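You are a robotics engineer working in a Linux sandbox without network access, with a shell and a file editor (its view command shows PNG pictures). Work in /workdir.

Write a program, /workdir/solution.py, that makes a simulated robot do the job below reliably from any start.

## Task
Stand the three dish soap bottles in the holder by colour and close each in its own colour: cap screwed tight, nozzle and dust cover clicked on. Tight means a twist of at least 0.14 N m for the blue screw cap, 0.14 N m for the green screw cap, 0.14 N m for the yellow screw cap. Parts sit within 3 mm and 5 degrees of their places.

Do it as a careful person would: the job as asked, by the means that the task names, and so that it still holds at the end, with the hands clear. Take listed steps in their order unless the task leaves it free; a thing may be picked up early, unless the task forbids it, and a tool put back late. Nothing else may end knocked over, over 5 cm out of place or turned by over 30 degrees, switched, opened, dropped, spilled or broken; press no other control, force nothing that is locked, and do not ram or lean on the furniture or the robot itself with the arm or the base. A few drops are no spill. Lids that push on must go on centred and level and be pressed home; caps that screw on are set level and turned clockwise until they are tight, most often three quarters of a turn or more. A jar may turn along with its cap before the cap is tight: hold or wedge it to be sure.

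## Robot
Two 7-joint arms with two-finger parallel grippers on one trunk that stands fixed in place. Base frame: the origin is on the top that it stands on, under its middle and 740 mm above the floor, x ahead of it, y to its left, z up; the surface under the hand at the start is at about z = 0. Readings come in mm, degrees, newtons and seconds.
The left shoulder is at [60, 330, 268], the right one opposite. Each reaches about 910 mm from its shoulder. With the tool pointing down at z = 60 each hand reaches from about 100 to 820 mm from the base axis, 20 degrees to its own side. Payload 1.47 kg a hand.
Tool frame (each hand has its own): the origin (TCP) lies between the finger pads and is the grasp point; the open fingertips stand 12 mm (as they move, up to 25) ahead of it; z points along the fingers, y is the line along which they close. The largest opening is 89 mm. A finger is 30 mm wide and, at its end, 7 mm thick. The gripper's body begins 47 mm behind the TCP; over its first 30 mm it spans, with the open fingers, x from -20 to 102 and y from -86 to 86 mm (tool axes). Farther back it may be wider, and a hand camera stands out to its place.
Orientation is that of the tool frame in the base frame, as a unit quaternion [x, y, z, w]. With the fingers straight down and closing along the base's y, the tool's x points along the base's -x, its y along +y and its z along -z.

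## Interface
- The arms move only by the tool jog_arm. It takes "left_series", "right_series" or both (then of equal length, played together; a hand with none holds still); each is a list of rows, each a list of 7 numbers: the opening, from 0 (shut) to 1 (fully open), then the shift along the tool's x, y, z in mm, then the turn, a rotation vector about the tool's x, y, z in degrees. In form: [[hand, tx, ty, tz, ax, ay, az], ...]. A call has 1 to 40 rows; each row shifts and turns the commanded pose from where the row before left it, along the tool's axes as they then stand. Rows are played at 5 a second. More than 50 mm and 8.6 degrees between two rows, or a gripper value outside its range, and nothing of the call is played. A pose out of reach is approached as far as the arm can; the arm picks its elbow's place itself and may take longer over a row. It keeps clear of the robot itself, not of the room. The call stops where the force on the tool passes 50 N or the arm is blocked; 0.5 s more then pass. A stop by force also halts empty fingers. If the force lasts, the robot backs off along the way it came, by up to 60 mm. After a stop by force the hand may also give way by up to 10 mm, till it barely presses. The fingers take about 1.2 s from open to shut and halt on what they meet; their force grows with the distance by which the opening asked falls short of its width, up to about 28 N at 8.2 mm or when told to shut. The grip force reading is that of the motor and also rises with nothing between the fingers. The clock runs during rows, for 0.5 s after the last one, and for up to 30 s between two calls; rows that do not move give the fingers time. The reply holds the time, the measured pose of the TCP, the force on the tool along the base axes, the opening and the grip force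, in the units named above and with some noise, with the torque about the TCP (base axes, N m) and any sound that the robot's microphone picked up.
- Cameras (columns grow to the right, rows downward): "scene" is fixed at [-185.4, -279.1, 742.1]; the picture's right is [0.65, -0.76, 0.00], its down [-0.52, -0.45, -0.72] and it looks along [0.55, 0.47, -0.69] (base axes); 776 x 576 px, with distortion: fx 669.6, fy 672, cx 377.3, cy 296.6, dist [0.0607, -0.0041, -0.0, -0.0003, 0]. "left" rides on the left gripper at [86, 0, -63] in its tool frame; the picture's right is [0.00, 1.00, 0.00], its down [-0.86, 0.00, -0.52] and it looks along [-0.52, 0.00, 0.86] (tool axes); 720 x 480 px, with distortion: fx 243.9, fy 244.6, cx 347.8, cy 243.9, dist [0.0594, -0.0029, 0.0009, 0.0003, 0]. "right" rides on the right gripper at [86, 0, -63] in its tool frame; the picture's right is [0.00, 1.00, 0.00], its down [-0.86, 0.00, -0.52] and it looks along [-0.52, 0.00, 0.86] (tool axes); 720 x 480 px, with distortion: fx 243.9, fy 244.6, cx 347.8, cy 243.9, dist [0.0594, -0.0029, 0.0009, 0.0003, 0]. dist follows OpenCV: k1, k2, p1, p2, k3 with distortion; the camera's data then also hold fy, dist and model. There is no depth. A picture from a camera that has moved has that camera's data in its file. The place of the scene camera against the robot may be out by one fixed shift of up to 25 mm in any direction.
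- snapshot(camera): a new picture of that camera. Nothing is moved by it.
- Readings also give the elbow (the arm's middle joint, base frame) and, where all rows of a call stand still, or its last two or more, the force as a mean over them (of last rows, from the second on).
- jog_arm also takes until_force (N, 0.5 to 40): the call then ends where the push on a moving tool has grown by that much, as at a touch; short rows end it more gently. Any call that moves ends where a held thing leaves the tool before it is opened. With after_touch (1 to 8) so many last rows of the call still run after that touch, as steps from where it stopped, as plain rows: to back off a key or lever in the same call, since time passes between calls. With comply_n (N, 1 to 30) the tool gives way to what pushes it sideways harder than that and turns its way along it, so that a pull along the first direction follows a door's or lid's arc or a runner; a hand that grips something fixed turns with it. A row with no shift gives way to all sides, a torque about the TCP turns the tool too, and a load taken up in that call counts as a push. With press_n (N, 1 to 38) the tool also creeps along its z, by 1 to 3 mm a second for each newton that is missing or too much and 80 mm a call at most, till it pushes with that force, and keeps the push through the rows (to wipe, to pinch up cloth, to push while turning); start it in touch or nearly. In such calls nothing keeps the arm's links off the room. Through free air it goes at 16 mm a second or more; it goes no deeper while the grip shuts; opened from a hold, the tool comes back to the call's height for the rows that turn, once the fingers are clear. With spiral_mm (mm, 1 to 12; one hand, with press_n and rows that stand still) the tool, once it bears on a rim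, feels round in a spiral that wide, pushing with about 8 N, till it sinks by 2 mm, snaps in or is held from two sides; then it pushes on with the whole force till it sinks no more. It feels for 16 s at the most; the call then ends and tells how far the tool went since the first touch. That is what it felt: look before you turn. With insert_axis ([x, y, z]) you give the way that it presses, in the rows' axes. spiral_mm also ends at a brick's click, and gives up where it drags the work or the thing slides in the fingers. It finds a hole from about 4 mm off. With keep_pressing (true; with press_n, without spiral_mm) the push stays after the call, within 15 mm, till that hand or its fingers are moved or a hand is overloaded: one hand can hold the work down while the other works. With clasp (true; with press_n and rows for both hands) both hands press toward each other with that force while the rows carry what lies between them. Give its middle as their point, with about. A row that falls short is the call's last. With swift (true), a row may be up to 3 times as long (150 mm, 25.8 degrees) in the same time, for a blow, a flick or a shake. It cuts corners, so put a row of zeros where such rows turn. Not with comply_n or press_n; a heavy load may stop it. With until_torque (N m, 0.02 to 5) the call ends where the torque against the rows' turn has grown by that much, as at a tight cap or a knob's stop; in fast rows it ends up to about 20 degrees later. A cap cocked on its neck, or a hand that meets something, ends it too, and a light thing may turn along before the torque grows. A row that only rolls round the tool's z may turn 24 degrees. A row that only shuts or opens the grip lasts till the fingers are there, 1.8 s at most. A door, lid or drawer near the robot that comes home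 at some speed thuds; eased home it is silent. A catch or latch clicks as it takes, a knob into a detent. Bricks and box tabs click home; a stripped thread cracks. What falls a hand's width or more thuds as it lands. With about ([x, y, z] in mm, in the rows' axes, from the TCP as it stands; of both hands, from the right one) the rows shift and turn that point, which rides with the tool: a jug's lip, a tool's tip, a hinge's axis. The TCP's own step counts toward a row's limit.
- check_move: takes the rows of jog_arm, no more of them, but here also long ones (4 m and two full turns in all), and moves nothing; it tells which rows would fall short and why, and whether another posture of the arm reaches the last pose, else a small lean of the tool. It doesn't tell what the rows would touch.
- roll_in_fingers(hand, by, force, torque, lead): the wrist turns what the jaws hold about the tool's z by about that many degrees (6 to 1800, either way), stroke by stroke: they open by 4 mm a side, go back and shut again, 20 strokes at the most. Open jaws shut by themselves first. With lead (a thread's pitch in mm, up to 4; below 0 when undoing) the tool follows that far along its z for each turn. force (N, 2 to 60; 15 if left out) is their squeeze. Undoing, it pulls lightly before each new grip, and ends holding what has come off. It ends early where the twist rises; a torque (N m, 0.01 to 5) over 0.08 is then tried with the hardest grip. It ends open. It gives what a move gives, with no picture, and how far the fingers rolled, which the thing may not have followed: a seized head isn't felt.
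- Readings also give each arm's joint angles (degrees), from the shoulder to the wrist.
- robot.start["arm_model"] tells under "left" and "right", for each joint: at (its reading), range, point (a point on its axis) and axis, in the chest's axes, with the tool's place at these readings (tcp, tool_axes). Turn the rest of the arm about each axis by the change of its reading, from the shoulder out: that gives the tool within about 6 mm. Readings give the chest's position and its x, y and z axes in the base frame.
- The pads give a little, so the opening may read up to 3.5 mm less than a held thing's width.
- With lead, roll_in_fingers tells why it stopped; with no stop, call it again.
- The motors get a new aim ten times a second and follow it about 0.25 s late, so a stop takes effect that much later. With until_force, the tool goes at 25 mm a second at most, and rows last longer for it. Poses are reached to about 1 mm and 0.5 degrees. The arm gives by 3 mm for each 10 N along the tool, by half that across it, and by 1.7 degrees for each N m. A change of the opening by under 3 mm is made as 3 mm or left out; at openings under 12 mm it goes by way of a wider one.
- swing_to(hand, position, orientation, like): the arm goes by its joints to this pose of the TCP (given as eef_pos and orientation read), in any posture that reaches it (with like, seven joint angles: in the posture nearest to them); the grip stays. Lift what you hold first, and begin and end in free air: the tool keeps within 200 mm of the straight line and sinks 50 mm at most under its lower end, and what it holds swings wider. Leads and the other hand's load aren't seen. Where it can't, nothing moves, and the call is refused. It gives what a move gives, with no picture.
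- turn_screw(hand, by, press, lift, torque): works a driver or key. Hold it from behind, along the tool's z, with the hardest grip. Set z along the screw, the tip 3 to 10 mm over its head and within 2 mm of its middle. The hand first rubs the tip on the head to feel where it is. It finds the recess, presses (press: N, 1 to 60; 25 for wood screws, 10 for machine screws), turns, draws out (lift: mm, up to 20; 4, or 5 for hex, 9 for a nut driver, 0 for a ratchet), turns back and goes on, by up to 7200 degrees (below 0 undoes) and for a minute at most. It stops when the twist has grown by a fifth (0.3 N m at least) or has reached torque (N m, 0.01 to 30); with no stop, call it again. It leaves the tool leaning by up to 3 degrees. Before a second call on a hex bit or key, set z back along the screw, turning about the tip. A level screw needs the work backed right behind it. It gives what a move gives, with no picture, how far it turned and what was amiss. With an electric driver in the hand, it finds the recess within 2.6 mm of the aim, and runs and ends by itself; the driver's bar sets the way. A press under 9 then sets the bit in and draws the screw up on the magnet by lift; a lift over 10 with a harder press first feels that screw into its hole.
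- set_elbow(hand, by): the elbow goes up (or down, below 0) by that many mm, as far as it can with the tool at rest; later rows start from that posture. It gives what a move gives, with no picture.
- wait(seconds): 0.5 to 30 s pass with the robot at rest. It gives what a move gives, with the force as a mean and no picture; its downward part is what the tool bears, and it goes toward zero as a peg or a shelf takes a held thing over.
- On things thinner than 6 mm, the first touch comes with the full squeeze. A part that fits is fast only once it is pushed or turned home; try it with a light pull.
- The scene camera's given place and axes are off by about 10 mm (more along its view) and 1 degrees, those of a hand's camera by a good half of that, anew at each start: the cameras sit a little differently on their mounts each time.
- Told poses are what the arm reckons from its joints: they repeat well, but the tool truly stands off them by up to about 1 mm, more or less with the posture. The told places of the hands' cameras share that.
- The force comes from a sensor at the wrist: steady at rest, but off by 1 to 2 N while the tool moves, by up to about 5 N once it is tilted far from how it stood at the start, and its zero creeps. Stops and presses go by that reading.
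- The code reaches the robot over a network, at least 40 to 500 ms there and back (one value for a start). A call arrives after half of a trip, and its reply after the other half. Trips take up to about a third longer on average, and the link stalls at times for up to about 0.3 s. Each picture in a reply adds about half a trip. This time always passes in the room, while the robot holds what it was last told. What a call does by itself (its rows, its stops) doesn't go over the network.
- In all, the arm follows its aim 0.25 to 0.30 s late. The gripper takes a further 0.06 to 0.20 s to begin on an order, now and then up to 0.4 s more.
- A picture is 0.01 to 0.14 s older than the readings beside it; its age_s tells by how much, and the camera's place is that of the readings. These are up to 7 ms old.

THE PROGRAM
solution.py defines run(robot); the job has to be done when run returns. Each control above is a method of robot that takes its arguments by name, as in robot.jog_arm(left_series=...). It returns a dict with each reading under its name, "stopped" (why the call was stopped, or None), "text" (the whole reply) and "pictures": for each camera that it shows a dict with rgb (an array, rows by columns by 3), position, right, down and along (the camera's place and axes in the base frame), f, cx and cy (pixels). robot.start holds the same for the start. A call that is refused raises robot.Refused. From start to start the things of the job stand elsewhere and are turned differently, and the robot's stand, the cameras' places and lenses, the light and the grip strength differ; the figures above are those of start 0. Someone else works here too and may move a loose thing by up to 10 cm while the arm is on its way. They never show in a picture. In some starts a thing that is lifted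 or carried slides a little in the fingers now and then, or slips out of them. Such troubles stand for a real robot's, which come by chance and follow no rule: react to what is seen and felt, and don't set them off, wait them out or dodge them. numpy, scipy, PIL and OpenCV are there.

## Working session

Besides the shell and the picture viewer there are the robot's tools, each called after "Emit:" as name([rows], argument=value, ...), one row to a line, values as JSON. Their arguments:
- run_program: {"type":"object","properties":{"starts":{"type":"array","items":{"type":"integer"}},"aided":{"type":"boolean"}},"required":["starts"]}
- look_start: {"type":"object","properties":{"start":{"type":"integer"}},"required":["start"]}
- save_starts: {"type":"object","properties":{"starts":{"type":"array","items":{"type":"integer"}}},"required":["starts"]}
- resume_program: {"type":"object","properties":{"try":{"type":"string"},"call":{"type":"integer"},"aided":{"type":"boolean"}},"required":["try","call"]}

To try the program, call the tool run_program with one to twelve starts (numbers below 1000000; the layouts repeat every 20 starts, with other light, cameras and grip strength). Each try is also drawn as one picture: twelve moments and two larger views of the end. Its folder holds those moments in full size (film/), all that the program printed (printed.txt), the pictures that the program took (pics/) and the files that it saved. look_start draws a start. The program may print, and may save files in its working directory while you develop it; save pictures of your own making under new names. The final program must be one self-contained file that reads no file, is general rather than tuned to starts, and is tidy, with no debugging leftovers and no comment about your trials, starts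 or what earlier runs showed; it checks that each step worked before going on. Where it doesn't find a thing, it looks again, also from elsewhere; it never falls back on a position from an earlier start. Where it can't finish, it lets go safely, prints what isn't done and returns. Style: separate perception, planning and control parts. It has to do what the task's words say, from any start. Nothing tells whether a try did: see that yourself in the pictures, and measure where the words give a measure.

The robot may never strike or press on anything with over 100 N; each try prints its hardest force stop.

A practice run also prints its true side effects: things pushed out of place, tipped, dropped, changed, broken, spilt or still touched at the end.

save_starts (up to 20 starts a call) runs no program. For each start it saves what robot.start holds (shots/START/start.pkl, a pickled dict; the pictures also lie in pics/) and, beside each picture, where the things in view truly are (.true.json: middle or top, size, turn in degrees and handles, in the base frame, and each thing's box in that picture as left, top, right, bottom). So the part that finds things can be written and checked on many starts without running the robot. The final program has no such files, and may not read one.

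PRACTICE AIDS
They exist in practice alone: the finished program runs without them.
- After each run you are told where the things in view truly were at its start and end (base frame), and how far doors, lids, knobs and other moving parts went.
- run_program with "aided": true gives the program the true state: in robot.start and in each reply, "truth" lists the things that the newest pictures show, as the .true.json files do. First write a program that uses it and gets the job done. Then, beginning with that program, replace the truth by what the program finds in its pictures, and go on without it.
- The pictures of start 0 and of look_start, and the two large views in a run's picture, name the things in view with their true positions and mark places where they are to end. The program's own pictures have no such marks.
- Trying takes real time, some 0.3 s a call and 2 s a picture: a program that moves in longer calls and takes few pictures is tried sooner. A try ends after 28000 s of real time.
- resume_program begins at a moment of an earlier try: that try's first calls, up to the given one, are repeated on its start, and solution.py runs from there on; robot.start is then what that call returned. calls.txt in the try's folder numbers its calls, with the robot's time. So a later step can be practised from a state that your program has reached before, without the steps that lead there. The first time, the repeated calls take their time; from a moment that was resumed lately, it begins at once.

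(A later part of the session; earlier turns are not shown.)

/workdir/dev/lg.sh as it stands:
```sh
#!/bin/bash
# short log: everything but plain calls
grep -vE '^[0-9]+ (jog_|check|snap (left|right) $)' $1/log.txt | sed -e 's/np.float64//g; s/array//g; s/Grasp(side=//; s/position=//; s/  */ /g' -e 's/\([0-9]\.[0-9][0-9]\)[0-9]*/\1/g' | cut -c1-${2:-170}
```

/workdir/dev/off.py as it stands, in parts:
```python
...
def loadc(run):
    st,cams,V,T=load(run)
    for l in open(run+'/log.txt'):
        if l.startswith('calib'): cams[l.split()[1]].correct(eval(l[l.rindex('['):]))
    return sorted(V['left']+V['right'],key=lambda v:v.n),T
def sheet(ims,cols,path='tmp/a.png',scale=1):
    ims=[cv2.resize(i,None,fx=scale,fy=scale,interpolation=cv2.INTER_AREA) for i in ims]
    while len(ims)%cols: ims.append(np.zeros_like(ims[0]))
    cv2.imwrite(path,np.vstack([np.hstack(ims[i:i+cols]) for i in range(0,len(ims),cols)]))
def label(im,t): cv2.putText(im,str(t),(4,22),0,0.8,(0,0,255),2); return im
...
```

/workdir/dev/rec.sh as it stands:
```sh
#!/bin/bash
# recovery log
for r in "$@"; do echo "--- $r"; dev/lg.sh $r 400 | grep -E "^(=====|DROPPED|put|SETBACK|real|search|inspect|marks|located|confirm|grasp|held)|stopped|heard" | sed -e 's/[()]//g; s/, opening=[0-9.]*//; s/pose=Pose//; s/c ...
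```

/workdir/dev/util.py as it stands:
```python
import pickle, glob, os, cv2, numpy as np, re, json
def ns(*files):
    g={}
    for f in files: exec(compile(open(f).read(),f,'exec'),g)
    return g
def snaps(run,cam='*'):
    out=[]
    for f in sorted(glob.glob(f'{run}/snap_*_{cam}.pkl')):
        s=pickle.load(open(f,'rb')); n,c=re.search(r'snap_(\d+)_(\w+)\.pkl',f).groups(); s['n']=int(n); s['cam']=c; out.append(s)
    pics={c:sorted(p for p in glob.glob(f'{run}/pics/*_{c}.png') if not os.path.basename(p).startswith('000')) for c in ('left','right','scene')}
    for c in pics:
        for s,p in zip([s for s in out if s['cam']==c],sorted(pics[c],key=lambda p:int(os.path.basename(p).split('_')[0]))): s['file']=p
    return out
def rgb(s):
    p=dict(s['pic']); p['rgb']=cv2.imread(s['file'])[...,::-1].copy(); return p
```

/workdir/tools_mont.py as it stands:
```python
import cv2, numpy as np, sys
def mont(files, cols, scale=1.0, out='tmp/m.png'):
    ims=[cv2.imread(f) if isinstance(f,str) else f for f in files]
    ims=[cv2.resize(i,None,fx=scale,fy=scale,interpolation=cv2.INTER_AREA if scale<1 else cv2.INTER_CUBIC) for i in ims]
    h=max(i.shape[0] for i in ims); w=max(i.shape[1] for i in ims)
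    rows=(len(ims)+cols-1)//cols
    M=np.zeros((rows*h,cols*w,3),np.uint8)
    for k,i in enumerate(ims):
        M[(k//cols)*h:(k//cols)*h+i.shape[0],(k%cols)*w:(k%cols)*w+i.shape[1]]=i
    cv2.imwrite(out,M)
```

```bash
cd /workdir; W=170 dev/rec.sh runs/024_start10 | head -200
```

```text
--- runs/024_start10
===== blue bottle
grasp 'right', [ 374.9, -204.5, 108. ], y159.27, l0, gap 100.0, c 17.63
confirm bottle blue sight 1.00 share 1.00 [ 374.9 -204.5 69. ] [ 1.1 -1.3 0. ] turned 0.4
confirm bottle blue sight 1.00 share 1.00 [ 374.9 -204.5 69. ] [ 1.3 -1.1 0. ] turned 0.1
held [ 0.1 0. 107.2] 36.40 36.0
SETBACK blue bottle it slipped out of the fingers
===== blue bottle
search 2.76 [ 319.5, -255.5, 18. ], [0.4, 0.9, 0. ]
marks [0. 0. 0.]
marks [ 99. 100. 100.]
located 'bottle', 'blue' [ 309.5 -281.9 18. ] tilt 90 dir -111 true [309.0, -279.0, 19.0], 89, -21.0
grasp 'right', [ 307.2, -287.9, 28.9], y-110.70, l-30, gap 53.25, c 142.89
confirm bottle blue sight 0.65 share 0.93 [ 309.5 -281.9 18. ] [1.3 5. 0. ] turned 0.4
confirm bottle blue sight 1.00 share 0.51 [ 310.7 -277. 18. ] [0.6 0.7 0. ] turned 0.0
SETBACK blue bottle it isn't where it was
===== blue bottle
search 5.71 [ 319.7, -255.1, 18. ], [0.3, 0.9, 0. ]
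marks [0. 0. 0. 0. 0. 0.]
marks [100. 100. 100. 100. 100.]
located 'bottle', 'blue' [ 311.3 -277.6 18. ] tilt 90 dir -110 true [309.0, -279.0, 19.0], 89, -21.0
grasp 'right', [ 309.1, -283.5, 28.9], y-110.40, l-30, gap 51.91, c 139.66
confirm bottle blue sight 0.70 share 0.93 [ 311.3 -277.6 18. ] [0.3 0.8 0. ] turned 0.2
confirm bottle blue sight 1.00 share 0.50 [ 311.3 -277.6 18. ] [0.4 0.9 0. ] turned 0.2
SETBACK blue bottle it isn't where it was
===== blue bottle
search 8.98 [ 319.6, -255.2, 18. ], [0.3, 0.9, 0. ]
marks [0. 0. 0. 0. 0. 0. 0. 0. 0. 0.]
marks [100. 100. 100. 100. 100. 100. 100. 100. 100.]
located 'bottle', 'blue' [ 311.3 -277.2 18. ] tilt 90 dir -110 true [309.0, -279.0, 19.0], 89, -21.0
grasp 'right', [ 309.1, -283.2, 28.9], y-110.40, l-30, gap 51.74, c 139.36
confirm bottle blue sight 0.71 share 0.85 [ 311.3 -277.2 18. ] [-0.6 1. 0. ] turned 1.4
confirm bottle blue sight 1.00 share 0.51 [ 311.3 -277.2 18. ] [0. 0.8 0. ] turned 0.2
SETBACK blue bottle it isn't where it was
===== blue bottle
search 10.62 [ 319.3, -255.2, 18. ], [0.3, 0.9, 0. ]
marks [0. 0. 0. 0. 0. 0. 0. 0. 0. 0. 0. 0.]
marks [100. 100. 100. 100. 100. 100. 100. 100. 100. 100. 100.]
located 'bottle', 'blue' [ 311.1 -277.4 18. ] tilt 90 dir -110 true [309.0, -279.0, 19.0], 89, -21.0
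grasp 'right', [ 308.9, -283.4, 28.9], y-110.36, l-30, gap 51.56, c 139.50
confirm bottle blue sight 0.70 share 0.82 [ 311.1 -277.4 18. ] [-0.7 1.2 0. ] turned 1.4
confirm bottle blue sight 1.00 share 0.47 [ 311.1 -277.4 18. ] [0.6 0.6 0. ] turned 0.4
SETBACK blue bottle it isn't where it was
===== blue bottle
search 10.7 [ 319.4, -255. , 18. ], [0.3, 0.9, 0. ]
marks [0. 0. 0. 0. 0. 0. 0. 0. 0. 0. 0. 0.]
marks [100. 100. 100. 100. 100. 100. 100. 100. 100. 100. 100.]
grasp 'right', [ 308.9, -283.2, 28.9], y-110.52, l-30, gap 51.78, c 139.33
confirm bottle blue sight 0.74 share 0.89 [ 311.1 -277.2 18. ] [0.4 0.5 0. ] turned 0.4
confirm bottle blue sight 1.00 share 0.50 [ 311.1 -277.2 18. ] [-0.1 0.6 0. ] turned 0.3
SETBACK blue bottle it isn't where it was
===== green bottle
located 'bottle', 'green' [396.5 251.7 69. ] tilt 0 dir 0 true [396.0, 251.0, 69.0], 0, 71.0
grasp 'left', [396.5, 251.7, 108. ], y251.16, l0, gap 25.71, c 14.29
confirm bottle green sight 1.00 share 1.00 [396.5 251.7 69. ] [0.7 0.9 0. ] turned 3.7
confirm bottle green sight 1.00 share 1.00 [396.5 251.7 69. ] [-0.9 1.9 0. ] turned 2.6
held [ 0.3 0. 107.5] 36.12 36.0
DROPPED 'bottle', 'green' row 10 [340.9 241.4 269.5]
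SETBACK green bottle it slipped out of the fingers
===== green bottle
search 2.26 [338.7, 253.4, 69. ], [0., 0., 1.]
located 'bottle', 'green' [338.7 253.4 69. ] tilt 0 dir 0 true [338.0, 253.0, 69.0], 0, 60.0
grasp 'left', [338.7, 253.4, 108. ], y239.19, l0, gap 16.95, c 1.45
confirm bottle green sight 1.00 share 1.00 [338.7 253.4 69. ] [0.8 0.9 0. ] turned 4.3
confirm bottle green sight 1.00 share 1.00 [338.7 253.4 69. ] [-0.5 2.1 0. ] turned 1.3
held [ 0. 0. 107.4] 36.27 36.0
===== yellow bottle
grasp 'left', [375.8, 371.6, 108. ], y164.45, l0, gap 93.81, c 22.53
confirm bottle yellow sight 1.00 share 1.00 [375.8 371.6 69. ] [1.4 0.6 0. ] turned 0.8
confirm bottle yellow sight 1.00 share 1.00 [375.8 371.6 69. ] [1.2 0.5 0. ] turned 0.5
held [ -0.1 0. 107.5] 36.66 36.0
SETBACK yellow bottle it slipped out of the fingers
===== yellow bottle
search 0.01 [396.1, 153.5, 18. ], [1. , 0.2, 0. ]
search 0.7 [340. , 141.4, 69. ], [0., 0., 1.]
search 0.63 [340. , 141.4, 69. ], [0., 0., 1.]
search 0.9 [340. , 141.3, 69. ], [0., 0., 1.]
SETBACK yellow bottle it is nowhere in sight
===== green nozzle
grasp 'right', [175.8, 169.7, 28.7], y240, l0, gap 32.45, c 1.66
confirm nozzle green sight 1.00 share 0.95 [175.8 169.7 8.5] [-0. -0.5 0. ] turned 0.0
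confirm nozzle green sight 1.00 share 0.84 [175.7 169.2 8.5] [0.1 0. 0. ] turned 0.0
held [-0. 0. 28.7] 16.99 16.8
DROPPED 'nozzle', 'green' row 4 [204. 169.2 155.5]
SETBACK green nozzle it slipped out of the fingers
===== green nozzle
search 2.67 [199.1, 169.9, 8.5], [0., 0., 1.]
grasp 'right', [236.6, 169.9, 75. ], y180, l0, gap 38.33, c 5.99
inspect 0.0 None
search 0.0 [661.1, 354.8, 8.5], [-0.5, 0.8, 0. ]
SETBACK green nozzle the right arm didn't get through
===== green nozzle
search 4.17 [199. , 170. , 8.5], [0., 0., 1.]
grasp 'left', [217.8, 137.5, 75. ], y120, l0, gap 29.95, c 5.21
grasp 'left', [235.3, 179.4, 75. ], y194.57, l0, gap 40.91, c 5.69
inspect 1.8 [198.2, 169.9, 8.5], [0., 0., 1.]
marks []
marks [6. 4.]
located 'nozzle', 'green' [198.2 169.9 8.5] tilt 0 dir 0 true [198.0, 170.0, 9.0], 0, -123.0
grasp 'right', [198.2, 169.9, 28.7], y240, l0, gap 26.57, c 1.69
confirm nozzle green sight 1.00 share 0.94 [198.2 169.9 8.5] [ 0.5 -0.7 0. ] turned 0.0
confirm nozzle green sight 1.00 share 0.76 [198.8 169.2 8.5] [0.2 0.5 0. ] turned 0.0
held [ 0.1 0. 28.9] 17.04 17.1
===== green dust cover
grasp 'right', [183.1, -20. , 32.1], y230, l0, gap 51.07, c 0.54
confirm cover green sight 1.00 share 0.97 [183.1 -20. 12.5] [0.5 0.6 0. ] turned 0.0
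confirm cover green sight 1.00 share 0.96 [183.6 -19.4 12.5] [-0.3 -0.4 0. ] turned 0.0
held [-0.6 0. 32.5] 25.98 25.5
DROPPED 'cover', 'green' row 4 [183.6 -20.1 158. ]
SETBACK green dust cover it slipped out of the fingers
===== green dust cover
search 2.09 [142.7, -47. , 12.5], [0., 0., 1.]
grasp 'right', [175.2, -28.3, 75. ], y210, l0, gap 49.21, c 4.52
grasp 'right', [169.8, -73. , 75. ], y136.20, l0, gap 53.04, c 5.84
inspect 1.56 [142.8, -47.7, 12.5], [0., 0., 1.]
marks []
marks [ 2. 23.]
grasp 'right', [150.8, -50.6, 31.8], y160.0, l-30, gap 25.98, c 109.67
confirm cover green sight 1.00 share 1.00 [143.1 -47.8 12.5] [ 0.1 -0.1 0. ] turned 0.0
confirm cover green sight 1.00 share 0.98 [143.2 -47.9 12.5] [-1. 0.4 0. ] turned 0.0
held [-4.3 0. 10.6] 26.06 24.9
put 0 Pose[191.8, 18.1, 29.1], y315, l46.0 strain 1
grasp 'right', [197.4, 63.3, 75. ], y240, l0, gap 41.63, c 4.11
grasp 'right', [205.9, 5.1, 75. ], y136.73, l0, gap 44.77, c 5.14
inspect 1.73 [188. , 26.9, 13. ], [-0.7, 0.7, 0. ]
grasp 'right', [223.3, 14.3, 75. ], y160.25, l0, gap 18.99, c 4.69
grasp 'right', [153.3, 120.7, 200. ], y290.25, l0, gap 100.0, c 10.78
marks [17. 26.]
marks [5.]
located 'cover', 'green' [187.9 26.9 13. ] tilt 90 dir 135 true [187.0, 27.0, 13.0], 90, -135.0
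grasp 'right', [180.7, 34.2, 31.8], y314.90, l-30, gap 22.12, c 29.73
confirm cover green sight 1.00 share 0.92 [187.9 26.9 13. ] [ 0.4 -0.1 0. ] turned 0.1
confirm cover green sight 1.00 share 0.77 [188.3 26.8 13. ] [-0.6 0.4 0. ] turned 1.0
held [-9.4 0. 27.2] 26.08 25.5
put 0 Pose[191.4, 18.6, 28.8], y315, l46.0 strain 1
grasp 'right', [197.9, 63.2, 75. ], y240, l0, gap 41.09, c 4.11
grasp 'right', [206.4, 4.9, 75. ], y136.59, l0, gap 44.12, c 5.14
inspect 1.97 [183.3, 27.4, 12.5], [0., 0., 1.]
marks []
marks [1. 1.]
grasp 'right', [183.3, 27.4, 32.1], y230, l0, gap 46.06, c 0.32
confirm cover green sight 1.00 share 0.99 [183.3 27.4 12.5] [0. 0.3 0. ] turned 0.0
confirm cover green sight 1.00 share 0.96 [183.4 27.7 12.5] [ 0.1 -0. 0. ] turned 0.0
held [-0.3 0. 32.2] 25.98 25.2
```

```bash
cd /workdir; ls runs/024_start10 | grep -v -E "snap|job_"; tail -30 runs/024_start10/printed.txt; grep -n -B12 -A3 "SETBACK blue bottle it slipped" runs/024_start10/log.txt | cut -c1-260; grep -n -B8 -A3 "SETBACK yellow bottle it slipped" runs/024_start10/log.txt | cut -c1-260;  grep -n -B14 -A3 "SETBACK green nozzle the right" runs/024_start10/log.txt | cut -c1-300
```

```text
calls.txt
film
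film.png
log.txt
pics
printed.txt
solution.py
start.pkl
blue bottle: it slipped out of the fingers
blue bottle: it isn't where it was
blue bottle: it isn't where it was
blue bottle: it isn't where it was
blue bottle: it isn't where it was
blue bottle: it isn't where it was
green bottle: it slipped out of the fingers
yellow bottle: it slipped out of the fingers
yellow bottle: it is nowhere in sight
green nozzle: it slipped out of the fingers
green nozzle: the right arm didn't get through
green dust cover: it slipped out of the fingers
Not done: blue bottle, yellow bottle, blue screw cap, yellow screw cap, blue nozzle, yellow nozzle, blue dust cover, yellow dust cover
71-44 swin r 110.2 {'position': [374.9290936529914, -204.53573215868443, 340.0]} [374.8, -204.9, 340.1] yaw159.4 F [0.0, 0.3, 0.3] Tz 0.0 w 88.8 0.1 q [21, -27, 1, 124, 1, 83, 42] 
72-45 check r ['every row is in reach']
73-46 jog_ r 112.2  [375.0, -204.9, 187.7] yaw159.4 F [-0.1, 0.1, 0.2] Tz 0.0 w 62.1 0.1 q [20, -23, 2, 146, 1, 57, 42] 
74-47 snap right 
75-confirm bottle blue sight 1.00 share 1.00 [ 374.9 -204.5   69. ] [ 1.1 -1.3  0. ] turned 0.4
76-48 jog_ r 113.8  [374.7, -204.9, 176.1] yaw159.4 F [0.2, 0.1, 0.4] Tz 0.0 w 62.1 0.0 q [20, -22, 2, 148, 1, 54, 42] 
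77-49 jog_ r 117.7 {'until_force': 5} [375.0, -204.8, 107.1] yaw159.4 F [-0.2, -0.1, 0.4] Tz 0.0 w 62.1 0.0 q [20, -14, 2, 153, 1, 40, 41] 
78-50 snap right 
79-confirm bottle blue sight 1.00 share 1.00 [ 374.9 -204.5   69. ] [ 1.3 -1.1  0. ] turned 0.1
80-51 jog_ r 120.1  [375.0, -204.8, 107.2] yaw159.4 F [-0.5, -0.3, 0.6] Tz 0.01 w 36.0 28.2 q [20, -14, 2, 153, 1, 40, 41] 
81-held [  0.1   0.  107.2] 36.40032534229633 36.0
82-52 jog_ r 123.4  [340.1, -131.8, 270.2] yaw-177.0 F [-0.2, 0.1, -0.1] Tz 0.02 w 0.0 12.9 q [29, -26, 6, 135, 2, 71, 30] ['heard: thud', 'stopped in row 14 (right hand): the held thing left the tool']
83:SETBACK blue bottle it slipped out of the fingers
84-===== blue bottle
85-53 check r ['every row is in reach']
86-54 jog_ r 125.4  [339.8, -131.7, 340.0] yaw-177.0 F [-0.1, 0.0, 0.2] Tz 0.0 w 0.0 22.6 q [28, -27, 5, 124, 2, 82, 30] 
360-confirm bottle yellow sight 1.00 share 1.00 [375.8 371.6  69. ] [1.4 0.6 0. ] turned 0.8
361-266 jog_ l 544.8  [375.8, 371.8, 176.5] yaw164.5 F [-0.7, 0.0, 0.1] Tz 0.0 w 61.5 0.0 q [-7, -26, -1, 151, -1, 55, -22] 
362-267 jog_ l 548.6 {'until_force': 5} [375.9, 371.5, 107.3] yaw164.4 F [-0.6, -0.1, 0.1] Tz -0.01 w 61.5 0.0 q [-7, -18, -1, 157, -1, 41, -22] 
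363-268 snap left 
364-confirm bottle yellow sight 1.00 share 1.00 [375.8 371.6  69. ] [1.2 0.5 0. ] turned 0.5
365-269 jog_ l 551.0  [376.0, 371.6, 107.5] yaw164.5 F [-0.8, 0.4, 0.5] Tz -0.01 w 36.0 28.3 q [-7, -18, -1, 157, -1, 41, -22] 
366-held [ -0.1   0.  107.5] 36.66510265197469 36.0
367-270 jog_ l 556.2  [340.0, 90.9, 278.1] yaw113.0 F [-1.0, 0.0, -0.2] Tz -0.02 w 0.0 16.2 q [18, -22, 19, 130, 7, 72, -33] ['heard: thud', 'stopped in row 22 (left hand): the held thing left the tool']
368:SETBACK yellow bottle it slipped out of the fingers
369-===== yellow bottle
370-271 check l ['every row is in reach']
371-272 jog_ l 558.2  [339.6, 91.1, 340.1] yaw113.1 F [-0.8, 0.0, 0.1] Tz -0.01 w 0.0 16.3 q [18, -23, 18, 120, 7, 82, -33] 
461-341 snap right [('green nozzle', [198.0, 170.0, 9.0], 0)]
462-342 swin r 744.2 {'position': [230.0, -110.0, 340.0]} [229.3, -109.9, 340.2] yaw180.0 F [-0.7, -0.1, -0.3] Tz 0.0 w 88.8 0.1 q [53, -39, 0, 132, 0, 87, 53] 
463-343 snap right 
464-344 swin r 749.2 {'position': [300.0, -90.0, 340.0]} [299.7, -90.0, 340.2] yaw0.0 F [-0.2, 0.0, 0.0] Tz 0.0 w 88.8 0.1 q [45, -27, 0, 124, 0, 83, -135] 
465-345 snap right 
466-search 2.67 (array([199.1, 169.9,   8.5]), array([0., 0., 1.]))
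467-grasp Grasp(side='right', pose=Pose(position=array([236.6, 169.9,  75. ]), yaw=180, lean=0), opening=88.8, clearance=np.float64(38.334721286107325), cost=np.float64(5.995844236585214))
468-346 swin r 755.3 {'position': [236.5953241376005, 169.92684777269287, 340.0]} [236.8, 170.6, 340.1] yaw-180.0 F [-0.4, 0.3, -0.2] Tz 0.0 w 88.8 0.1 q [69, 11, 2, 85, 0, 84, 71] 
469-347 check r ['every row is in reach']
470-348 jog_ r 757.7  [237.8, 174.2, 82.9] yaw-179.5 F [-0.6, 2.4, 10.6] Tz 0.23 w 88.8 0.0 q [69, 22, 2, 113, -4, 44, 73] 
471-inspect 0.0 None
472-search 0.0 (array([661.1, 354.8,   8.5]), array([-0.5,  0.8,  0. ]))
473-349 check r ['every row is in reach']
474-350 jog_ r 760.7  [244.5, 169.8, 331.5] yaw-180.0 F [-0.6, -0.1, 0.0] Tz -0.01 w 88.8 0.1 q [65, 11, 5, 86, -1, 83, 70] 
475:SETBACK green nozzle the right arm didn't get through
476-===== green nozzle
477-351 check r ['every row is in reach']
478-352 jog_ r 762.6  [244.4, 170.0, 340.1] yaw-180.0 F [-0.5, 0.0, 0.3] Tz 0.0 w 88.8 0.0 q [65, 11, 5, 85, -1, 84, 70] 
```

View /workdir/runs/024_start10/film.png

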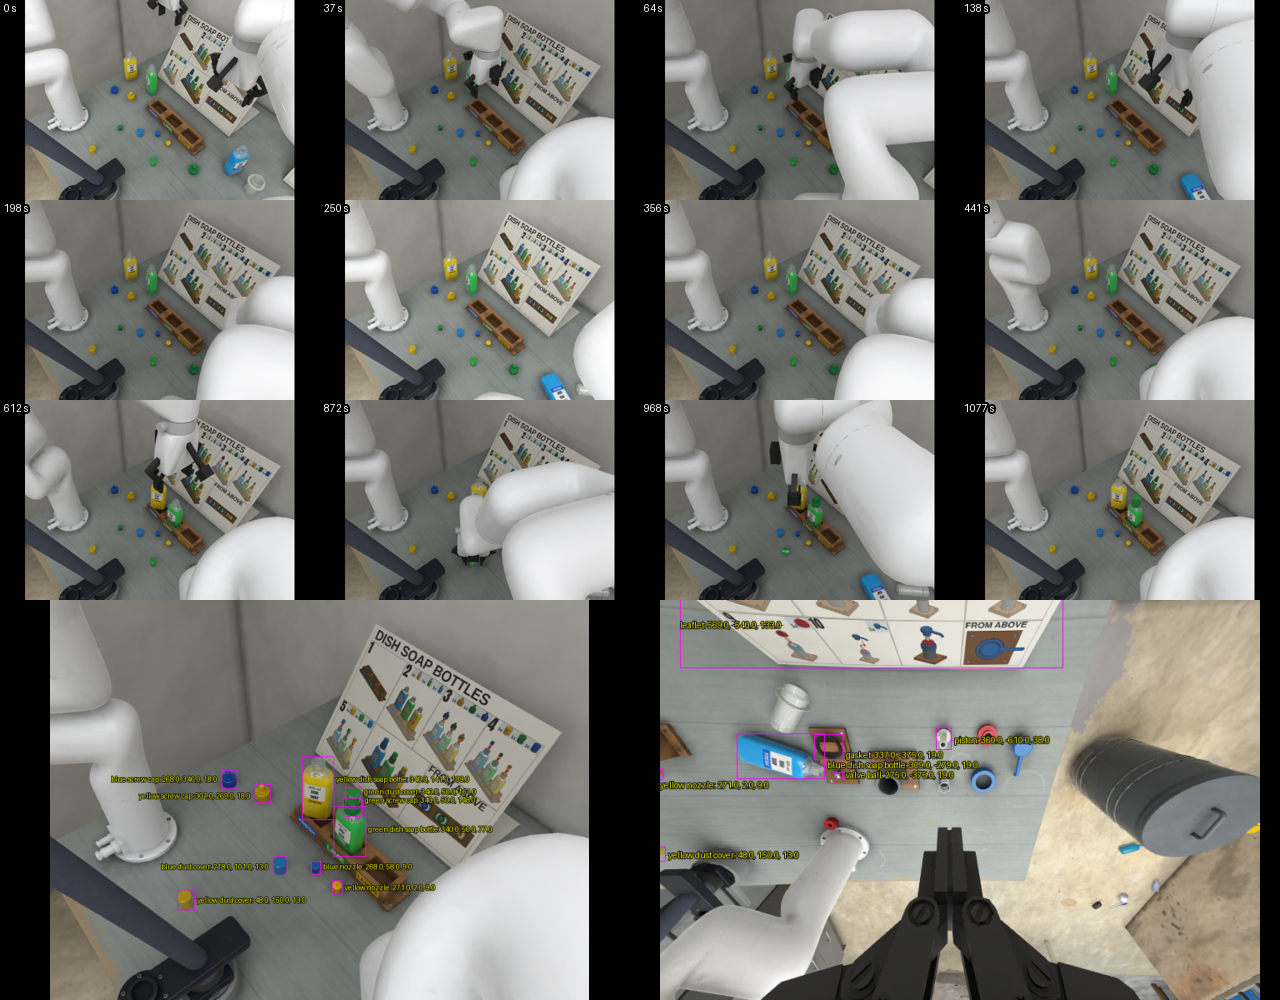

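```bash
cd /workdir; sed -n 84,125p runs/024_start10/log.txt | cut -c1-250; cat > tmp/v1.py <<'E'
import sys; sys.path.insert(0,'/workdir/dev')
from off import *
run=sys.argv[1]; ns_=[int(a) for a in sys.argv[2:]]
V,T=loadc(run)
sheet([label(np.ascontiguousarray(v.rgb[...,::-1]),v.n) for v in V if v.n in ns_],2)
E
```

```text
===== blue bottle
53 check r ['every row is in reach']
54 jog_ r 125.4  [339.8, -131.7, 340.0] yaw-177.0 F [-0.1, 0.0, 0.2] Tz 0.0 w 0.0 22.6 q [28, -27, 5, 124, 2, 82, 30] 
55 swin r 127.5 {'position': [380.0, -230.0, 340.0]} [379.6, -228.8, 339.7] yaw-179.8 F [-0.2, 0.0, -0.1] Tz 0.0 w 0.0 22.4 q [17, -28, 0, 125, 0, 83, 17] 
56 jog_ r 130.7  [380.1, -230.3, 339.8] yaw-179.8 F [0.1, 0.0, 0.2] Tz 0.01 w 88.8 0.1 q [17, -28, 0, 125, 0, 83, 17] 
57 snap right [('blue dish soap bottle', [309.0, -279.0, 19.0], 89), ('pump barrel', [404.0, -328.0, 22.0], 84), ('ball cage', [137.0, -315.0, 9.0], 0)]
58 swin r 132.8 {'position': [230.0, -110.0, 340.0]} [229.6, -110.0, 339.5] yaw-179.8 F [0.0, 0.0, 0.4] Tz 0.0 w 88.8 0.1 q [53, -39, 0, 132, 0, 87, 52] 
59 snap right 
60 swin r 138.0 {'position': [300.0, -90.0, 340.0]} [300.3, -90.4, 340.2] yaw-0.0 F [0.1, -0.3, 0.4] Tz 0.01 w 88.8 0.2 q [45, -27, 0, 124, 0, 83, -135] 
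61 snap right 
search 2.76 (array([ 319.5, -255.5,   18. ]), array([0.4, 0.9, 0. ]))
marks [0. 0. 0.]
marks [ 99. 100. 100.]
located ('bottle', 'blue') [ 309.5 -281.9   18. ] tilt 90 dir -111 true ([309.0, -279.0, 19.0], 89, -21.0)
grasp Grasp(side='right', pose=Pose(position=array([ 307.2, -287.9,   28.9]), yaw=np.float64(-110.70507810474459), lean=-30), opening=80, clearance=np.float64(53.25177785499316), cost=np.float64(142.89177790576053))
62 swin r 143.2 {'position': [307.2167679232718, -287.88764281394907, 340.0]} [307.0, -287.9, 339.8] yaw-110.6 F [0.4, 0.0, 0.1] Tz -0.02 w 88.8 0.0 q [28, -28, 1, 126, -19, 105, -42] 
63 check r ['every row is in reach']
64 jog_ r 145.6  [306.6, -287.8, 85.6] yaw-110.6 F [0.3, -0.1, 0.3] Tz -0.01 w 80.1 0.0 q [26, -10, -1, 154, -23, 61, -28] 
65 snap right 
confirm bottle blue sight 0.65 share 0.93 [ 309.5 -281.9   18. ] [1.3 5.  0. ] turned 0.4
66 jog_ r 147.2  [308.6, -282.7, 73.7] yaw-110.6 F [0.5, -0.1, 0.3] Tz -0.02 w 80.1 0.1 q [26, -7, 0, 154, -24, 58, -26] 
67 jog_ r 150.2 {'until_force': 5} [308.5, -282.7, 28.0] yaw-110.6 F [0.4, -0.5, 0.6] Tz -0.03 w 80.1 0.0 q [26, 2, 0, 154, -27, 50, -22] 
68 snap right 
confirm bottle blue sight 1.00 share 0.51 [ 310.7 -277.    18. ] [0.6 0.7 0. ] turned 0.0
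SETBACK blue bottle it isn't where it was
===== blue bottle
69 check r ['every row is in reach']
70 jog_ r 153.8  [307.9, -282.3, 339.8] yaw-110.7 F [0.5, -0.1, 0.1] Tz -0.03 w 80.1 0.1 q [28, -27, 1, 125, -19, 105, -41] 
71 swin r 155.9 {'position': [380.0, -230.0, 340.0]} [379.5, -230.5, 340.2] yaw180.0 F [0.0, 0.0, 0.3] Tz 0.0 w 80.1 0.0 q [16, -28, 1, 125, 0, 83, 17] 
72 jog_ r 157.5  [379.5, -230.5, 340.2] yaw-179.9 F [-0.2, -0.1, 0.2] Tz 0.0 w 88.8 0.1 q [16, -28, 1, 125, 0, 83, 17] 
73 snap right 
74 swin r 159.6 {'position': [230.0, -110.0, 340.0]} [229.3, -109.9, 340.1] yaw180.0 F [0.0, 0.3, 0.6] Tz -0.01 w 88.8 0.2 q [53, -39, 0, 132, 0, 87, 53] 
75 snap right 
76 swin r 164.6 {'position': [300.0, -90.0, 340.0]} [299.8, -89.4, 340.1] yaw-0.2 F [0.0, 0.2, 0.3] Tz 0.0 w 88.8 0.1 q [46, -27, -1, 124, 0, 83, -134] 
77 snap right 
78 swin r 167.9 {'position': [380.0, -620.0, 380.0]} [379.8, -620.3, 380.4] yaw-180.0 F [0.0, 0.1, 0.1] Tz 0.0 w 88.8 0.0 q [-40, -8, -2, 101, 0, 88, -42] 
79 swin l 172.2 {'position': [380.0, 620.0, 380.0]} [380.0, 619.7, 379.9] yaw-180.0 F [-0.3, 0.1, 0.2] Tz 0.0 w 88.8 0.0 q [-40, -8, -2, 101, 0, 87, -42] 
80 swin l 174.5 {'position': [380.0, 230.0, 340.0]} [379.5, 229.8, 339.6] yaw-180.0 F [-0.4, 0.0, 0.1] Tz 0.01 w 88.8 0.1 q [17, -28, 1, 125, 0, 83, 17] 
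81 snap left 
82 swin l 176.6 {'position': [230.0, 110.0, 340.0]} [230.0, 110.3, 340.2] yaw-180.0 F [-0.2, 0.2, 0.3] Tz 0.0 w 88.8 0.1 q [53, -39, -1, 132, 0, 87, 53] 
83 snap left 
84 swin l 181.7 {'position': [300.0, 90.0, 340.0]} [299.5, 89.8, 340.1] yaw0.3 F [-0.2, 0.1, 0.2] Tz 0.01 w 88.8 0.0 q [46, -27, 0, 124, 0, 83, -134] 
```

```bash
cd /workdir; W=140 dev/rec.sh runs/024_start15 | grep -v "^marks" | head -110
```

```text
--- runs/024_start15
===== yellow bottle
grasp 'left', [259.1, 364.6, 108. ], y197.61, l0, gap 67.23, c 28.03
confirm bottle yellow sight 1.00 share 1.00 [259.1 364.6 69. ] [1.7 0.2 0. ] turned 1.3
confirm bottle yellow sight 1.00 share 1.00 [259.1 364.6 69. ] [1.6 0.2 0. ] turned 1.1
held [ 0.5 0. 107.8] 36.28 36.0
DROPPED 'bottle', 'yellow' row 6 [291.6 364.4 277.7]
SETBACK yellow bottle it slipped out of the fingers
===== yellow bottle
search 2.23 [217. , 353.4, 28.1], [-1. , -0.1, 0. ]
located 'bottle', 'yellow' [217. 353.4 28.1] tilt 90 dir -173 true [214.0, 353.0, 28.0], 90, 6.0
grasp 'left', [212. , 352.8, 38.4], y-173.38, l-30, gap 20.41, c 126.75
confirm bottle yellow sight 0.79 share 0.97 [217. 353.4 28.1] [0.3 0.1 0. ] turned 0.6
confirm bottle yellow sight 0.87 share 0.59 [217. 353.4 28.1] [-0.2 7.3 0. ] turned 7.8
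SETBACK yellow bottle it isn't where it was
===== yellow bottle
search 2.23 [216.4, 353.5, 28.1], [-1. , -0.1, 0. ]
located 'bottle', 'yellow' [216.4 353.5 28.1] tilt 90 dir -174 true [214.0, 353.0, 28.0], 90, 6.0
grasp 'left', [211.4, 352.9, 38.4], y-173.60, l-30, gap 20.57, c 126.78
confirm bottle yellow sight 0.79 share 0.88 [216.4 353.5 28.1] [ 0.9 -0. 0. ] turned 0.3
confirm bottle yellow sight 0.80 share 0.65 [216.4 353.5 28.1] [-0.1 6.7 0. ] turned 7.0
SETBACK yellow bottle it has shifted
===== yellow bottle
grasp 'left', [211.3, 359.6, 38.4], y-173.60, l-30, gap 25.95, c 132.43
confirm bottle yellow sight 0.78 share 0.20 [216.3 360.2 28.1] [-0. 1.4 0. ] turned 2.7
SETBACK yellow bottle it isn't where it was
===== yellow bottle
search 4.87 [240.2, 356. , 28.1], [1. , 0.1, 0. ]
located 'bottle', 'yellow' [216.6 353.4 28.1] tilt 90 dir -174 true [214.0, 353.0, 28.0], 90, 6.0
grasp 'left', [211.6, 352.9, 38.4], y-173.57, l-30, gap 20.49, c 126.71
confirm bottle yellow sight 0.79 share 0.95 [216.6 353.4 28.1] [0.7 0.2 0. ] turned 0.4
confirm bottle yellow sight 0.80 share 0.63 [216.6 353.4 28.1] [-0.3 7. 0. ] turned 7.4
SETBACK yellow bottle it has shifted
===== yellow bottle
grasp 'left', [211.3, 359.9, 38.4], y-173.57, l-30, gap 26.16, c 132.67
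confirm bottle yellow sight 0.81 share 0.19 [216.3 360.4 28.1] [-0.1 1.2 0. ] turned 2.9
SETBACK yellow bottle it isn't where it was
===== blue dust cover
grasp 'left', [99.9, -1.6, 31.3], y160, l-20, gap 13.55, c 44.41
confirm cover blue sight 1.00 share 1.00 [95.8 -0.1 12.5] [ 0.7 -0.4 0. ] turned 0.0
confirm cover blue sight 1.00 share 0.78 [96.6 -0.6 12.5] [-0.1 -0.2 0. ] turned 0.0
held [ 7.1 0. 31. ] 25.98 25.6
put 0 Pose[163.9, -60. , 31.6], y180, l-20.0 strain 0
grasp 'left', [160. , -59.7, 32.1], y80, l0, gap 24.04, c 0.35
confirm cover blue sight 1.00 share 0.97 [160. -59.7 12.6] [-0. -0.4 0. ] turned 0.0
confirm cover blue sight 1.00 share 0.98 [160. -60.2 12.6] [0. 0.5 0. ] turned 0.0
held [-0.5 0. 32.7] 25.94 24.8
DROPPED 'cover', 'blue' row 4 [160.2 -59.4 158.9]
SETBACK blue dust cover it slipped out of the fingers
===== blue dust cover
search 2.88 [204.3, -76.6, 12.5], [0., 0., 1.]
grasp 'left', [ 223. , -109.1, 75. ], y120, l0, gap 41.23, c 4.45
grasp 'left', [ 177.2, -102.6, 75. ], y403.78, l0, gap 53.04, c 4.57
inspect 0.73 [204.4, -74.1, 12.5], [0., 0., 1.]
located 'cover', 'blue' [204.6 -74.4 12.5] tilt 180 dir 0 true [205.0, -75.0, 13.0], 180, -139.0
grasp 'right', [203.1, -66.2, 31.8], y280.0, l-30, gap 19.40, c 109.23
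confirm cover blue sight 1.00 share 1.00 [204.6 -74.4 12.5] [-0.8 0. 0. ] turned 0.0
confirm cover blue sight 1.00 share 0.71 [203.8 -74.4 12.5] [-0.3 0.9 0. ] turned 0.0
held [-2.6 0. 9.5] 26.01 25.6
put 0 Pose[211.4, -91.4, 29.3], y315, l41.0 strain 2
grasp 'right', [219.2, -47.7, 75. ], y240, l0, gap 31.07, c 4.38
grasp 'right', [236.8, -89.4, 75. ], y165.80, l0, gap 42.58, c 5.00
inspect 1.83 [198.6, -92.2, 13. ], [-0.7, 0.7, 0. ]
grasp 'right', [ 233.5, -105.7, 75. ], y158.86, l0, gap 43.10, c 5.22
grasp 'right', [186.4, -56.7, 75. ], y288.86, l0, gap 38.63, c 4.75
located 'cover', 'blue' [198.5 -92.3 13. ] tilt 90 dir 134 true [199.0, -93.0, 13.0], 90, -135.0
grasp 'right', [193.4, -87.1, 30.6], y314.25, l-15, gap 22.26, c 32.23
confirm cover blue sight 1.00 share 1.00 [198.5 -92.3 13. ] [0.1 0.3 0. ] turned 0.7
confirm cover blue sight 1.00 share 0.88 [198.6 -92. 13. ] [ 0.4 -0.5 0. ] turned 0.8
held [-14.8 0. 22.2] 26.03 25.3
put 0 Pose[ 252.5, -117. , 27.3], y120, l60.0 strain 54
grasp 'right', [ 292.3, -110.2, 75. ], y210, l0, gap 17.01, c 4.55
grasp 'right', [249.8, -92.8, 75. ], y-74.48, l0, gap 23.90, c 4.81
inspect 1.97 [ 255.2, -124.1, 12.5], [0., 0., 1.]
located 'cover', 'blue' [ 255.2 -124.1 12.5] tilt 0 dir 0 true [256.0, -125.0, 13.0], 0, -46.0
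grasp 'right', [ 255.2, -124.1, 32.1], y210, l0, gap 20.40, c 1.06
confirm cover blue sight 1.00 share 1.00 [ 255.2 -124.1 12.5] [0. 0.1 0. ] turned 0.0
confirm cover blue sight 1.00 share 0.99 [ 255.3 -124. 12.5] [-0. -0.1 0. ] turned 0.0
held [-0.2 0. 32.2] 25.99 24.8
===== green dust cover
grasp 'right', [209.4, -16.3, 32.1], y230, l0, gap 27.93, c 0.43
confirm cover green sight 1.00 share 0.95 [209.4 -16.3 12.5] [0. 1.1 0. ] turned 0.0
confirm cover green sight 1.00 share 0.99 [209.4 -15.2 12.5] [ 0.1 -0.3 0. ] turned 0.0
held [-0.1 0. 32.4] 25.92 25.6
DROPPED 'cover', 'green' row 6 [209.6 -15.1 208.3]
SETBACK green dust cover it slipped out of the fingers
===== green dust cover
search 2.14 [209.4, -13.8, 12.5], [0., 0., 1.]
grasp 'right', [209.4, 23.7, 75. ], y270, l0, gap 26.43, c 4.13
grasp 'right', [305.7, 13.3, 200. ], y195.68, l0, gap 25.88, c 10.44
inspect 2.0 [209.5, -13.9, 12.5], [0., 0., 1.]
located 'cover', 'green' [209.5 -13.9 12.5] tilt 0 dir 0 true [211.0, -15.0, 13.0], 0, -167.0
grasp 'right', [209.5, -13.9, 32.1], y230, l0, gap 26.85, c 0.42
confirm cover green sight 1.00 share 0.99 [209.5 -13.9 12.5] [0.3 0.2 0. ] turned 0.0
confirm cover green sight 1.00 share 0.95 [209.8 -13.7 12.5] [-0.3 -0.3 0. ] turned 0.0
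held [-0.4 0. 31.7] 25.92 25.3
```

```bash
cd /workdir; W=140 dev/rec.sh runs/024_start16 | head -150
```

```text
--- runs/024_start16
===== green bottle
grasp 'left', [354.8, 208.9, 108. ], y125.96, l0, gap 35.66, c 0.68
confirm bottle green sight 1.00 share 1.00 [354.8 208.9 69. ] [ 0.6 -0.1 0. ] turned 0.9
confirm bottle green sight 1.00 share 1.00 [354.8 208.9 69. ] [ 0.7 -0.5 0. ] turned 1.2
held [ -0.1 0. 107.7] 36.19 36.1
DROPPED 'bottle', 'green' row 9 [339.5 162.5 278. ]
SETBACK green bottle it slipped out of the fingers
===== green bottle
search 2.74 [339. , 183.5, 69. ], [0., 0., 1.]
located 'bottle', 'green' [339. 183.5 69. ] tilt 0 dir 0 true [340.0, 183.0, 69.0], 0, 128.0
grasp 'left', [339. , 183.5, 108. ], y129.20, l0, gap 24.15, c 0.67
confirm bottle green sight 1.00 share 1.00 [339. 183.5 69. ] [ 1.3 -0.2 0. ] turned 1.7
confirm bottle green sight 1.00 share 1.00 [339. 183.5 69. ] [ 1.3 -0.6 0. ] turned 1.4
held [ 0. 0. 107.6] 36.09 36.1
===== blue screw cap
grasp 'left', [225.9, 286.9, 31. ], y150, l-20, gap 32.74, c 31.36
confirm cap blue sight 1.00 share 1.00 [222.2 289. 18. ] [ 0.5 -0.7 0. ] turned 0.0
confirm cap blue sight 1.00 share 0.79 [222.8 288.4 18. ] [ 0.1 -0.1 0. ] turned 0.0
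held [ 6.9 0. 30.6] 30.92 30.8
put 0 Pose[289. , 256.1, 31.2], y75, l-20.0 strain 1
grasp 'left', [289.9, 260.6, 29.3], y200, l0, gap 19.93, c 1.69
confirm cap blue sight 1.00 share 1.00 [290. 260.7 18.1] [0.1 0.8 0. ] turned 0.0
confirm cap blue sight 1.00 share 0.94 [290.1 261.4 18.1] [-0.3 -0.4 0. ] turned 0.0
held [-0.3 0. 29.2] 30.90 30.5
DROPPED 'cap', 'blue' row 4 [290. 261.3 156.8]
SETBACK blue screw cap it slipped out of the fingers
===== blue screw cap
search 3.0 [255.1, 231.4, 13.6], [-0.1, 0.9, -0.5]
grasp 'left', [287.5, 212.7, 75. ], y150, l0, gap 30.37, c 5.11
grasp 'left', [282.2, 257.3, 75. ], y223.61, l0, gap 45.33, c 5.73
inspect 0.97 [254.8, 231.2, 13.6], [-0. , 0.9, -0.5]
grasp 'left', [255.1, 193.7, 75. ], y90.41, l0, gap 39.82, c 5.60
grasp 'left', [319.3, 372.1, 310. ], y245.41, l0, gap 100.0, c 15.84
located 'cap', 'blue' [255.1 231.8 13.6] tilt 121 dir 93 true [256.0, 231.0, 14.0], 122, 162.0
grasp 'left', [255.3, 226.9, 30.4], y92.78, l-15, gap 9.46, c 108.15
confirm cap blue sight 1.00 share 0.79 [255.1 231.8 13.6] [ 0.1 -0.3 0. ] turned 1.7
confirm cap blue sight 1.00 share 0.52 [255.2 231.5 13.6] [1.6 2.5 0. ] turned 8.3
SETBACK blue screw cap it isn't where it was
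===== blue screw cap
search 4.39 [255.3, 231.5, 13.6], [-0.1, 0.9, -0.5]
grasp 'left', [287.8, 212.7, 75. ], y150, l0, gap 30.39, c 5.10
grasp 'left', [282.5, 257.3, 75. ], y223.49, l0, gap 45.47, c 5.72
inspect 0.87 [255. , 231.1, 13.6], [-0. , 0.9, -0.5]
grasp 'left', [255.7, 193.6, 75. ], y90.95, l0, gap 40.25, c 5.59
grasp 'left', [318.2, 372.6, 310. ], y245.95, l0, gap 100.0, c 15.85
located 'cap', 'blue' [255.5 231.9 13.6] tilt 121 dir 93 true [256.0, 231.0, 14.0], 122, 162.0
grasp 'left', [255.7, 227. , 30.4], y92.74, l-15, gap 9.73, c 107.59
confirm cap blue sight 1.00 share 0.78 [255.5 231.9 13.6] [ 0.1 -0.1 0. ] turned 0.7
confirm cap blue sight 1.00 share 0.52 [255.5 231.7 13.6] [1.3 2.2 0. ] turned 7.7
SETBACK blue screw cap it isn't where it was
===== blue screw cap
search 7.34 [255.2, 231.5, 13.6], [-0.1, 0.9, -0.5]
grasp 'left', [287.7, 212.8, 75. ], y150, l0, gap 30.41, c 5.11
grasp 'left', [282.4, 257.3, 75. ], y223.40, l0, gap 45.34, c 5.72
inspect 0.67 [247.2, 225. , 13.6], [-0.9, -0. , -0.5]
search 0.35 [533. , 89.2, 15.5], [ 0.5, -0.9, 0. ]
search 0.35 [533. , 89.2, 15.5], [ 0.5, -0.9, 0. ]
SETBACK blue screw cap it is nowhere in sight
===== yellow screw cap
grasp 'right', [265.4, 195.8, 29.3], y230, l0, gap 32.06, c 2.86
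confirm cap yellow sight 1.00 share 0.89 [265.4 195.8 18. ] [ 0.9 -3. 0. ] turned 0.0
SETBACK yellow screw cap the fingers met something
===== yellow screw cap
grasp 'left', [266.3, 155.4, 75. ], y90, l0, gap 25.28, c 5.13
grasp 'left', [302.3, 182.4, 75. ], y163.76, l0, gap 24.57, c 4.79
inspect 2.0 [265.4, 194. , 18. ], [0., 0., 1.]
located 'cap', 'yellow' [265.4 194. 18. ] tilt 0 dir 0 true [265.0, 194.0, 18.0], 0, -31.0
grasp 'left', [265.4, 194. , 29.3], y160, l0, gap 23.06, c 1.58
confirm cap yellow sight 1.00 share 1.00 [265.4 194. 18. ] [-0.2 0. 0. ] turned 0.0
SETBACK yellow screw cap the fingers met something
===== yellow screw cap
grasp 'left', [265.2, 156.5, 75. ], y90, l0, gap 26.38, c 5.15
grasp 'left', [301.2, 183.5, 75. ], y163.82, l0, gap 25.10, c 4.81
inspect 2.0 [265.4, 193.8, 18. ], [0., 0., 1.]
located 'cap', 'yellow' [265.4 193.8 18. ] tilt 0 dir 0 true [265.0, 194.0, 18.0], 0, -31.0
grasp 'left', [265.4, 193.8, 29.3], y160, l0, gap 22.83, c 1.58
confirm cap yellow sight 1.00 share 1.00 [265.4 193.8 18. ] [0.2 0.2 0. ] turned 0.0
SETBACK yellow screw cap the fingers met something
===== yellow screw cap
grasp 'left', [265.6, 156.4, 75. ], y90, l0, gap 26.31, c 5.15
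grasp 'left', [301.5, 183.3, 75. ], y163.58, l0, gap 25.06, c 4.80
inspect 1.98 [265.2, 193.9, 18. ], [0., 0., 1.]
located 'cap', 'yellow' [265.2 193.9 18. ] tilt 0 dir 0 true [265.0, 194.0, 18.0], 0, -31.0
grasp 'left', [265.2, 193.9, 29.3], y160, l0, gap 22.93, c 1.58
confirm cap yellow sight 1.00 share 1.00 [265.2 193.9 18. ] [ 0.4 -0.2 0. ] turned 0.0
SETBACK yellow screw cap the fingers met something
===== yellow screw cap
grasp 'left', [265.7, 156.2, 75. ], y90, l0, gap 26.13, c 5.15
grasp 'left', [301.7, 183.5, 75. ], y164.11, l0, gap 24.83, c 4.80
inspect 2.0 [265.3, 194. , 18. ], [0., 0., 1.]
grasp 'left', [265.3, 194. , 29.3], y160, l0, gap 23.07, c 1.58
confirm cap yellow sight 1.00 share 1.00 [265.3 194. 18. ] [ 0.1 -0.3 0. ] turned 0.0
SETBACK yellow screw cap the fingers met something
===== yellow screw cap
grasp 'left', [265.4, 156.2, 75. ], y90, l0, gap 26.13, c 5.15
grasp 'left', [301.4, 183.2, 75. ], y163.66, l0, gap 25.06, c 4.80
inspect 2.0 [265.2, 193.9, 18. ], [0., 0., 1.]
located 'cap', 'yellow' [265.2 193.9 18. ] tilt 0 dir 0 true [265.0, 194.0, 18.0], 0, -31.0
grasp 'left', [265.2, 193.9, 29.3], y160, l0, gap 22.90, c 1.58
confirm cap yellow sight 1.00 share 1.00 [265.2 193.9 18. ] [0.3 0. 0. ] turned 0.0
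SETBACK yellow screw cap the fingers met something
===== green nozzle
grasp 'right', [195.5, 159.4, 28.7], y270, l0, gap 17.41, c 1.48
confirm nozzle green sight 1.00 share 0.98 [195.5 159.4 8.5] [ 1. -1.1 0. ] turned 0.0
confirm nozzle green sight 1.00 share 0.70 [196.5 158.3 8.5] [-0.1 0. 0. ] turned 0.0
held [ 0.7 0. 28.5] 17.02 17.1
DROPPED 'nozzle', 'green' row 9 [251.5 117.7 220.5]
SETBACK green nozzle it slipped out of the fingers
===== green nozzle
search 3.0 [225.9, 168.1, 8.5], [-0.4, 0.9, 0. ]
grasp 'right', [263.4, 168.1, 75. ], y180, l0, gap 30.41, c 6.18
grasp 'right', [236., 132., 75.], y105.51, l0, gap 26.98, c 6.52
inspect 1.48 [226.2, 167.5, 8.5], [-0.3, 1. , 0. ]
grasp 'right', [237.4, 131.7, 75. ], y107.35, l0, gap 28.94, c 6.48
grasp 'right', [231.2, 204.6, 75. ], y262.35, l0, gap 27.51, c 6.90
marks [43. 48.]
marks [25.]
located 'nozzle', 'green' [226.3 167.6 8.5] tilt 90 dir 108 true [226.0, 168.0, 9.0], 88, 18.0
grasp 'left', [232.4, 169.5, 31.9], y197.60, l-30, gap 9.85, c 102.49
confirm nozzle green sight 1.00 share 0.98 [226.3 167.6 8.5] [-1.2 0.1 0. ] turned 4.1
confirm nozzle green sight 1.00 share 0.37 [225.1 167.6 8.5] [-1.1 -0.2 0. ] turned 1.6
SETBACK green nozzle it isn't where it was
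===== green nozzle
search 5.67 [225.6, 168.2, 8.5], [-0.4, 0.9, 0. ]
grasp 'right', [263.1, 168.2, 75. ], y180, l0, gap 30.45, c 6.18
grasp 'right', [235.5, 132. , 75. ], y105.20, l0, gap 26.69, c 6.53
inspect 1.65 [226.2, 167.5, 8.5], [-0.3, 1. , 0. ]
grasp 'right', [237.2, 131.7, 75. ], y107.08, l0, gap 28.61, c 6.48
grasp 'right', [231.4, 204.7, 75. ], y262.08, l0, gap 27.53, c 6.90
marks [51. 45.]
marks [25.]
located 'nozzle', 'green' [226.3 167.8 8.5] tilt 90 dir 109 true [226.0, 168.0, 9.0], 88, 18.0
grasp 'left', [232.3, 169.8, 31.9], y198.85, l-30, gap 10.42, c 101.40
confirm nozzle green sight 1.00 share 0.97 [226.3 167.8 8.5] [-0.6 0.1 0. ] turned 0.7
confirm nozzle green sight 1.00 share 0.35 [225.7 167.8 8.5] [13. 4.9 0. ] turned 2.1
SETBACK green nozzle it isn't where it was
===== green nozzle
search 7.61 [225.6, 168.3, 8.5], [-0.3, 0.9, 0. ]
grasp 'left', [263.1, 168.3, 75. ], y180, l0, gap 30.49, c 5.18
grasp 'left', [234.5, 131.8, 75. ], y463.75, l0, gap 24.62, c 5.07
inspect 1.78 [225.5, 168.3, 8.5], [-0.3, 1. , 0. ]
grasp 'left', [236.5, 132.5, 75. ], y107.17, l0, gap 29.75, c 5.04
grasp 'left', [233.6, 227.8, 120. ], y262.17, l0, gap 73.11, c 8.77
marks [46. 50.]
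marks [25.]
located 'nozzle', 'green' [225.5 168.4 8.5] tilt 90 dir 108 true [226.0, 168.0, 9.0], 88, 18.0
grasp 'left', [231.6, 170.3, 31.9], y197.77, l-30, gap 10.70, c 100.87
confirm nozzle green sight 1.00 share 0.97 [225.5 168.4 8.5] [ 0.1 -0.7 0. ] turned 4.6
confirm nozzle green sight 1.00 share 0.33 [225.6 167.7 8.5] [-1.6 0.1 0. ] turned 1.9
```

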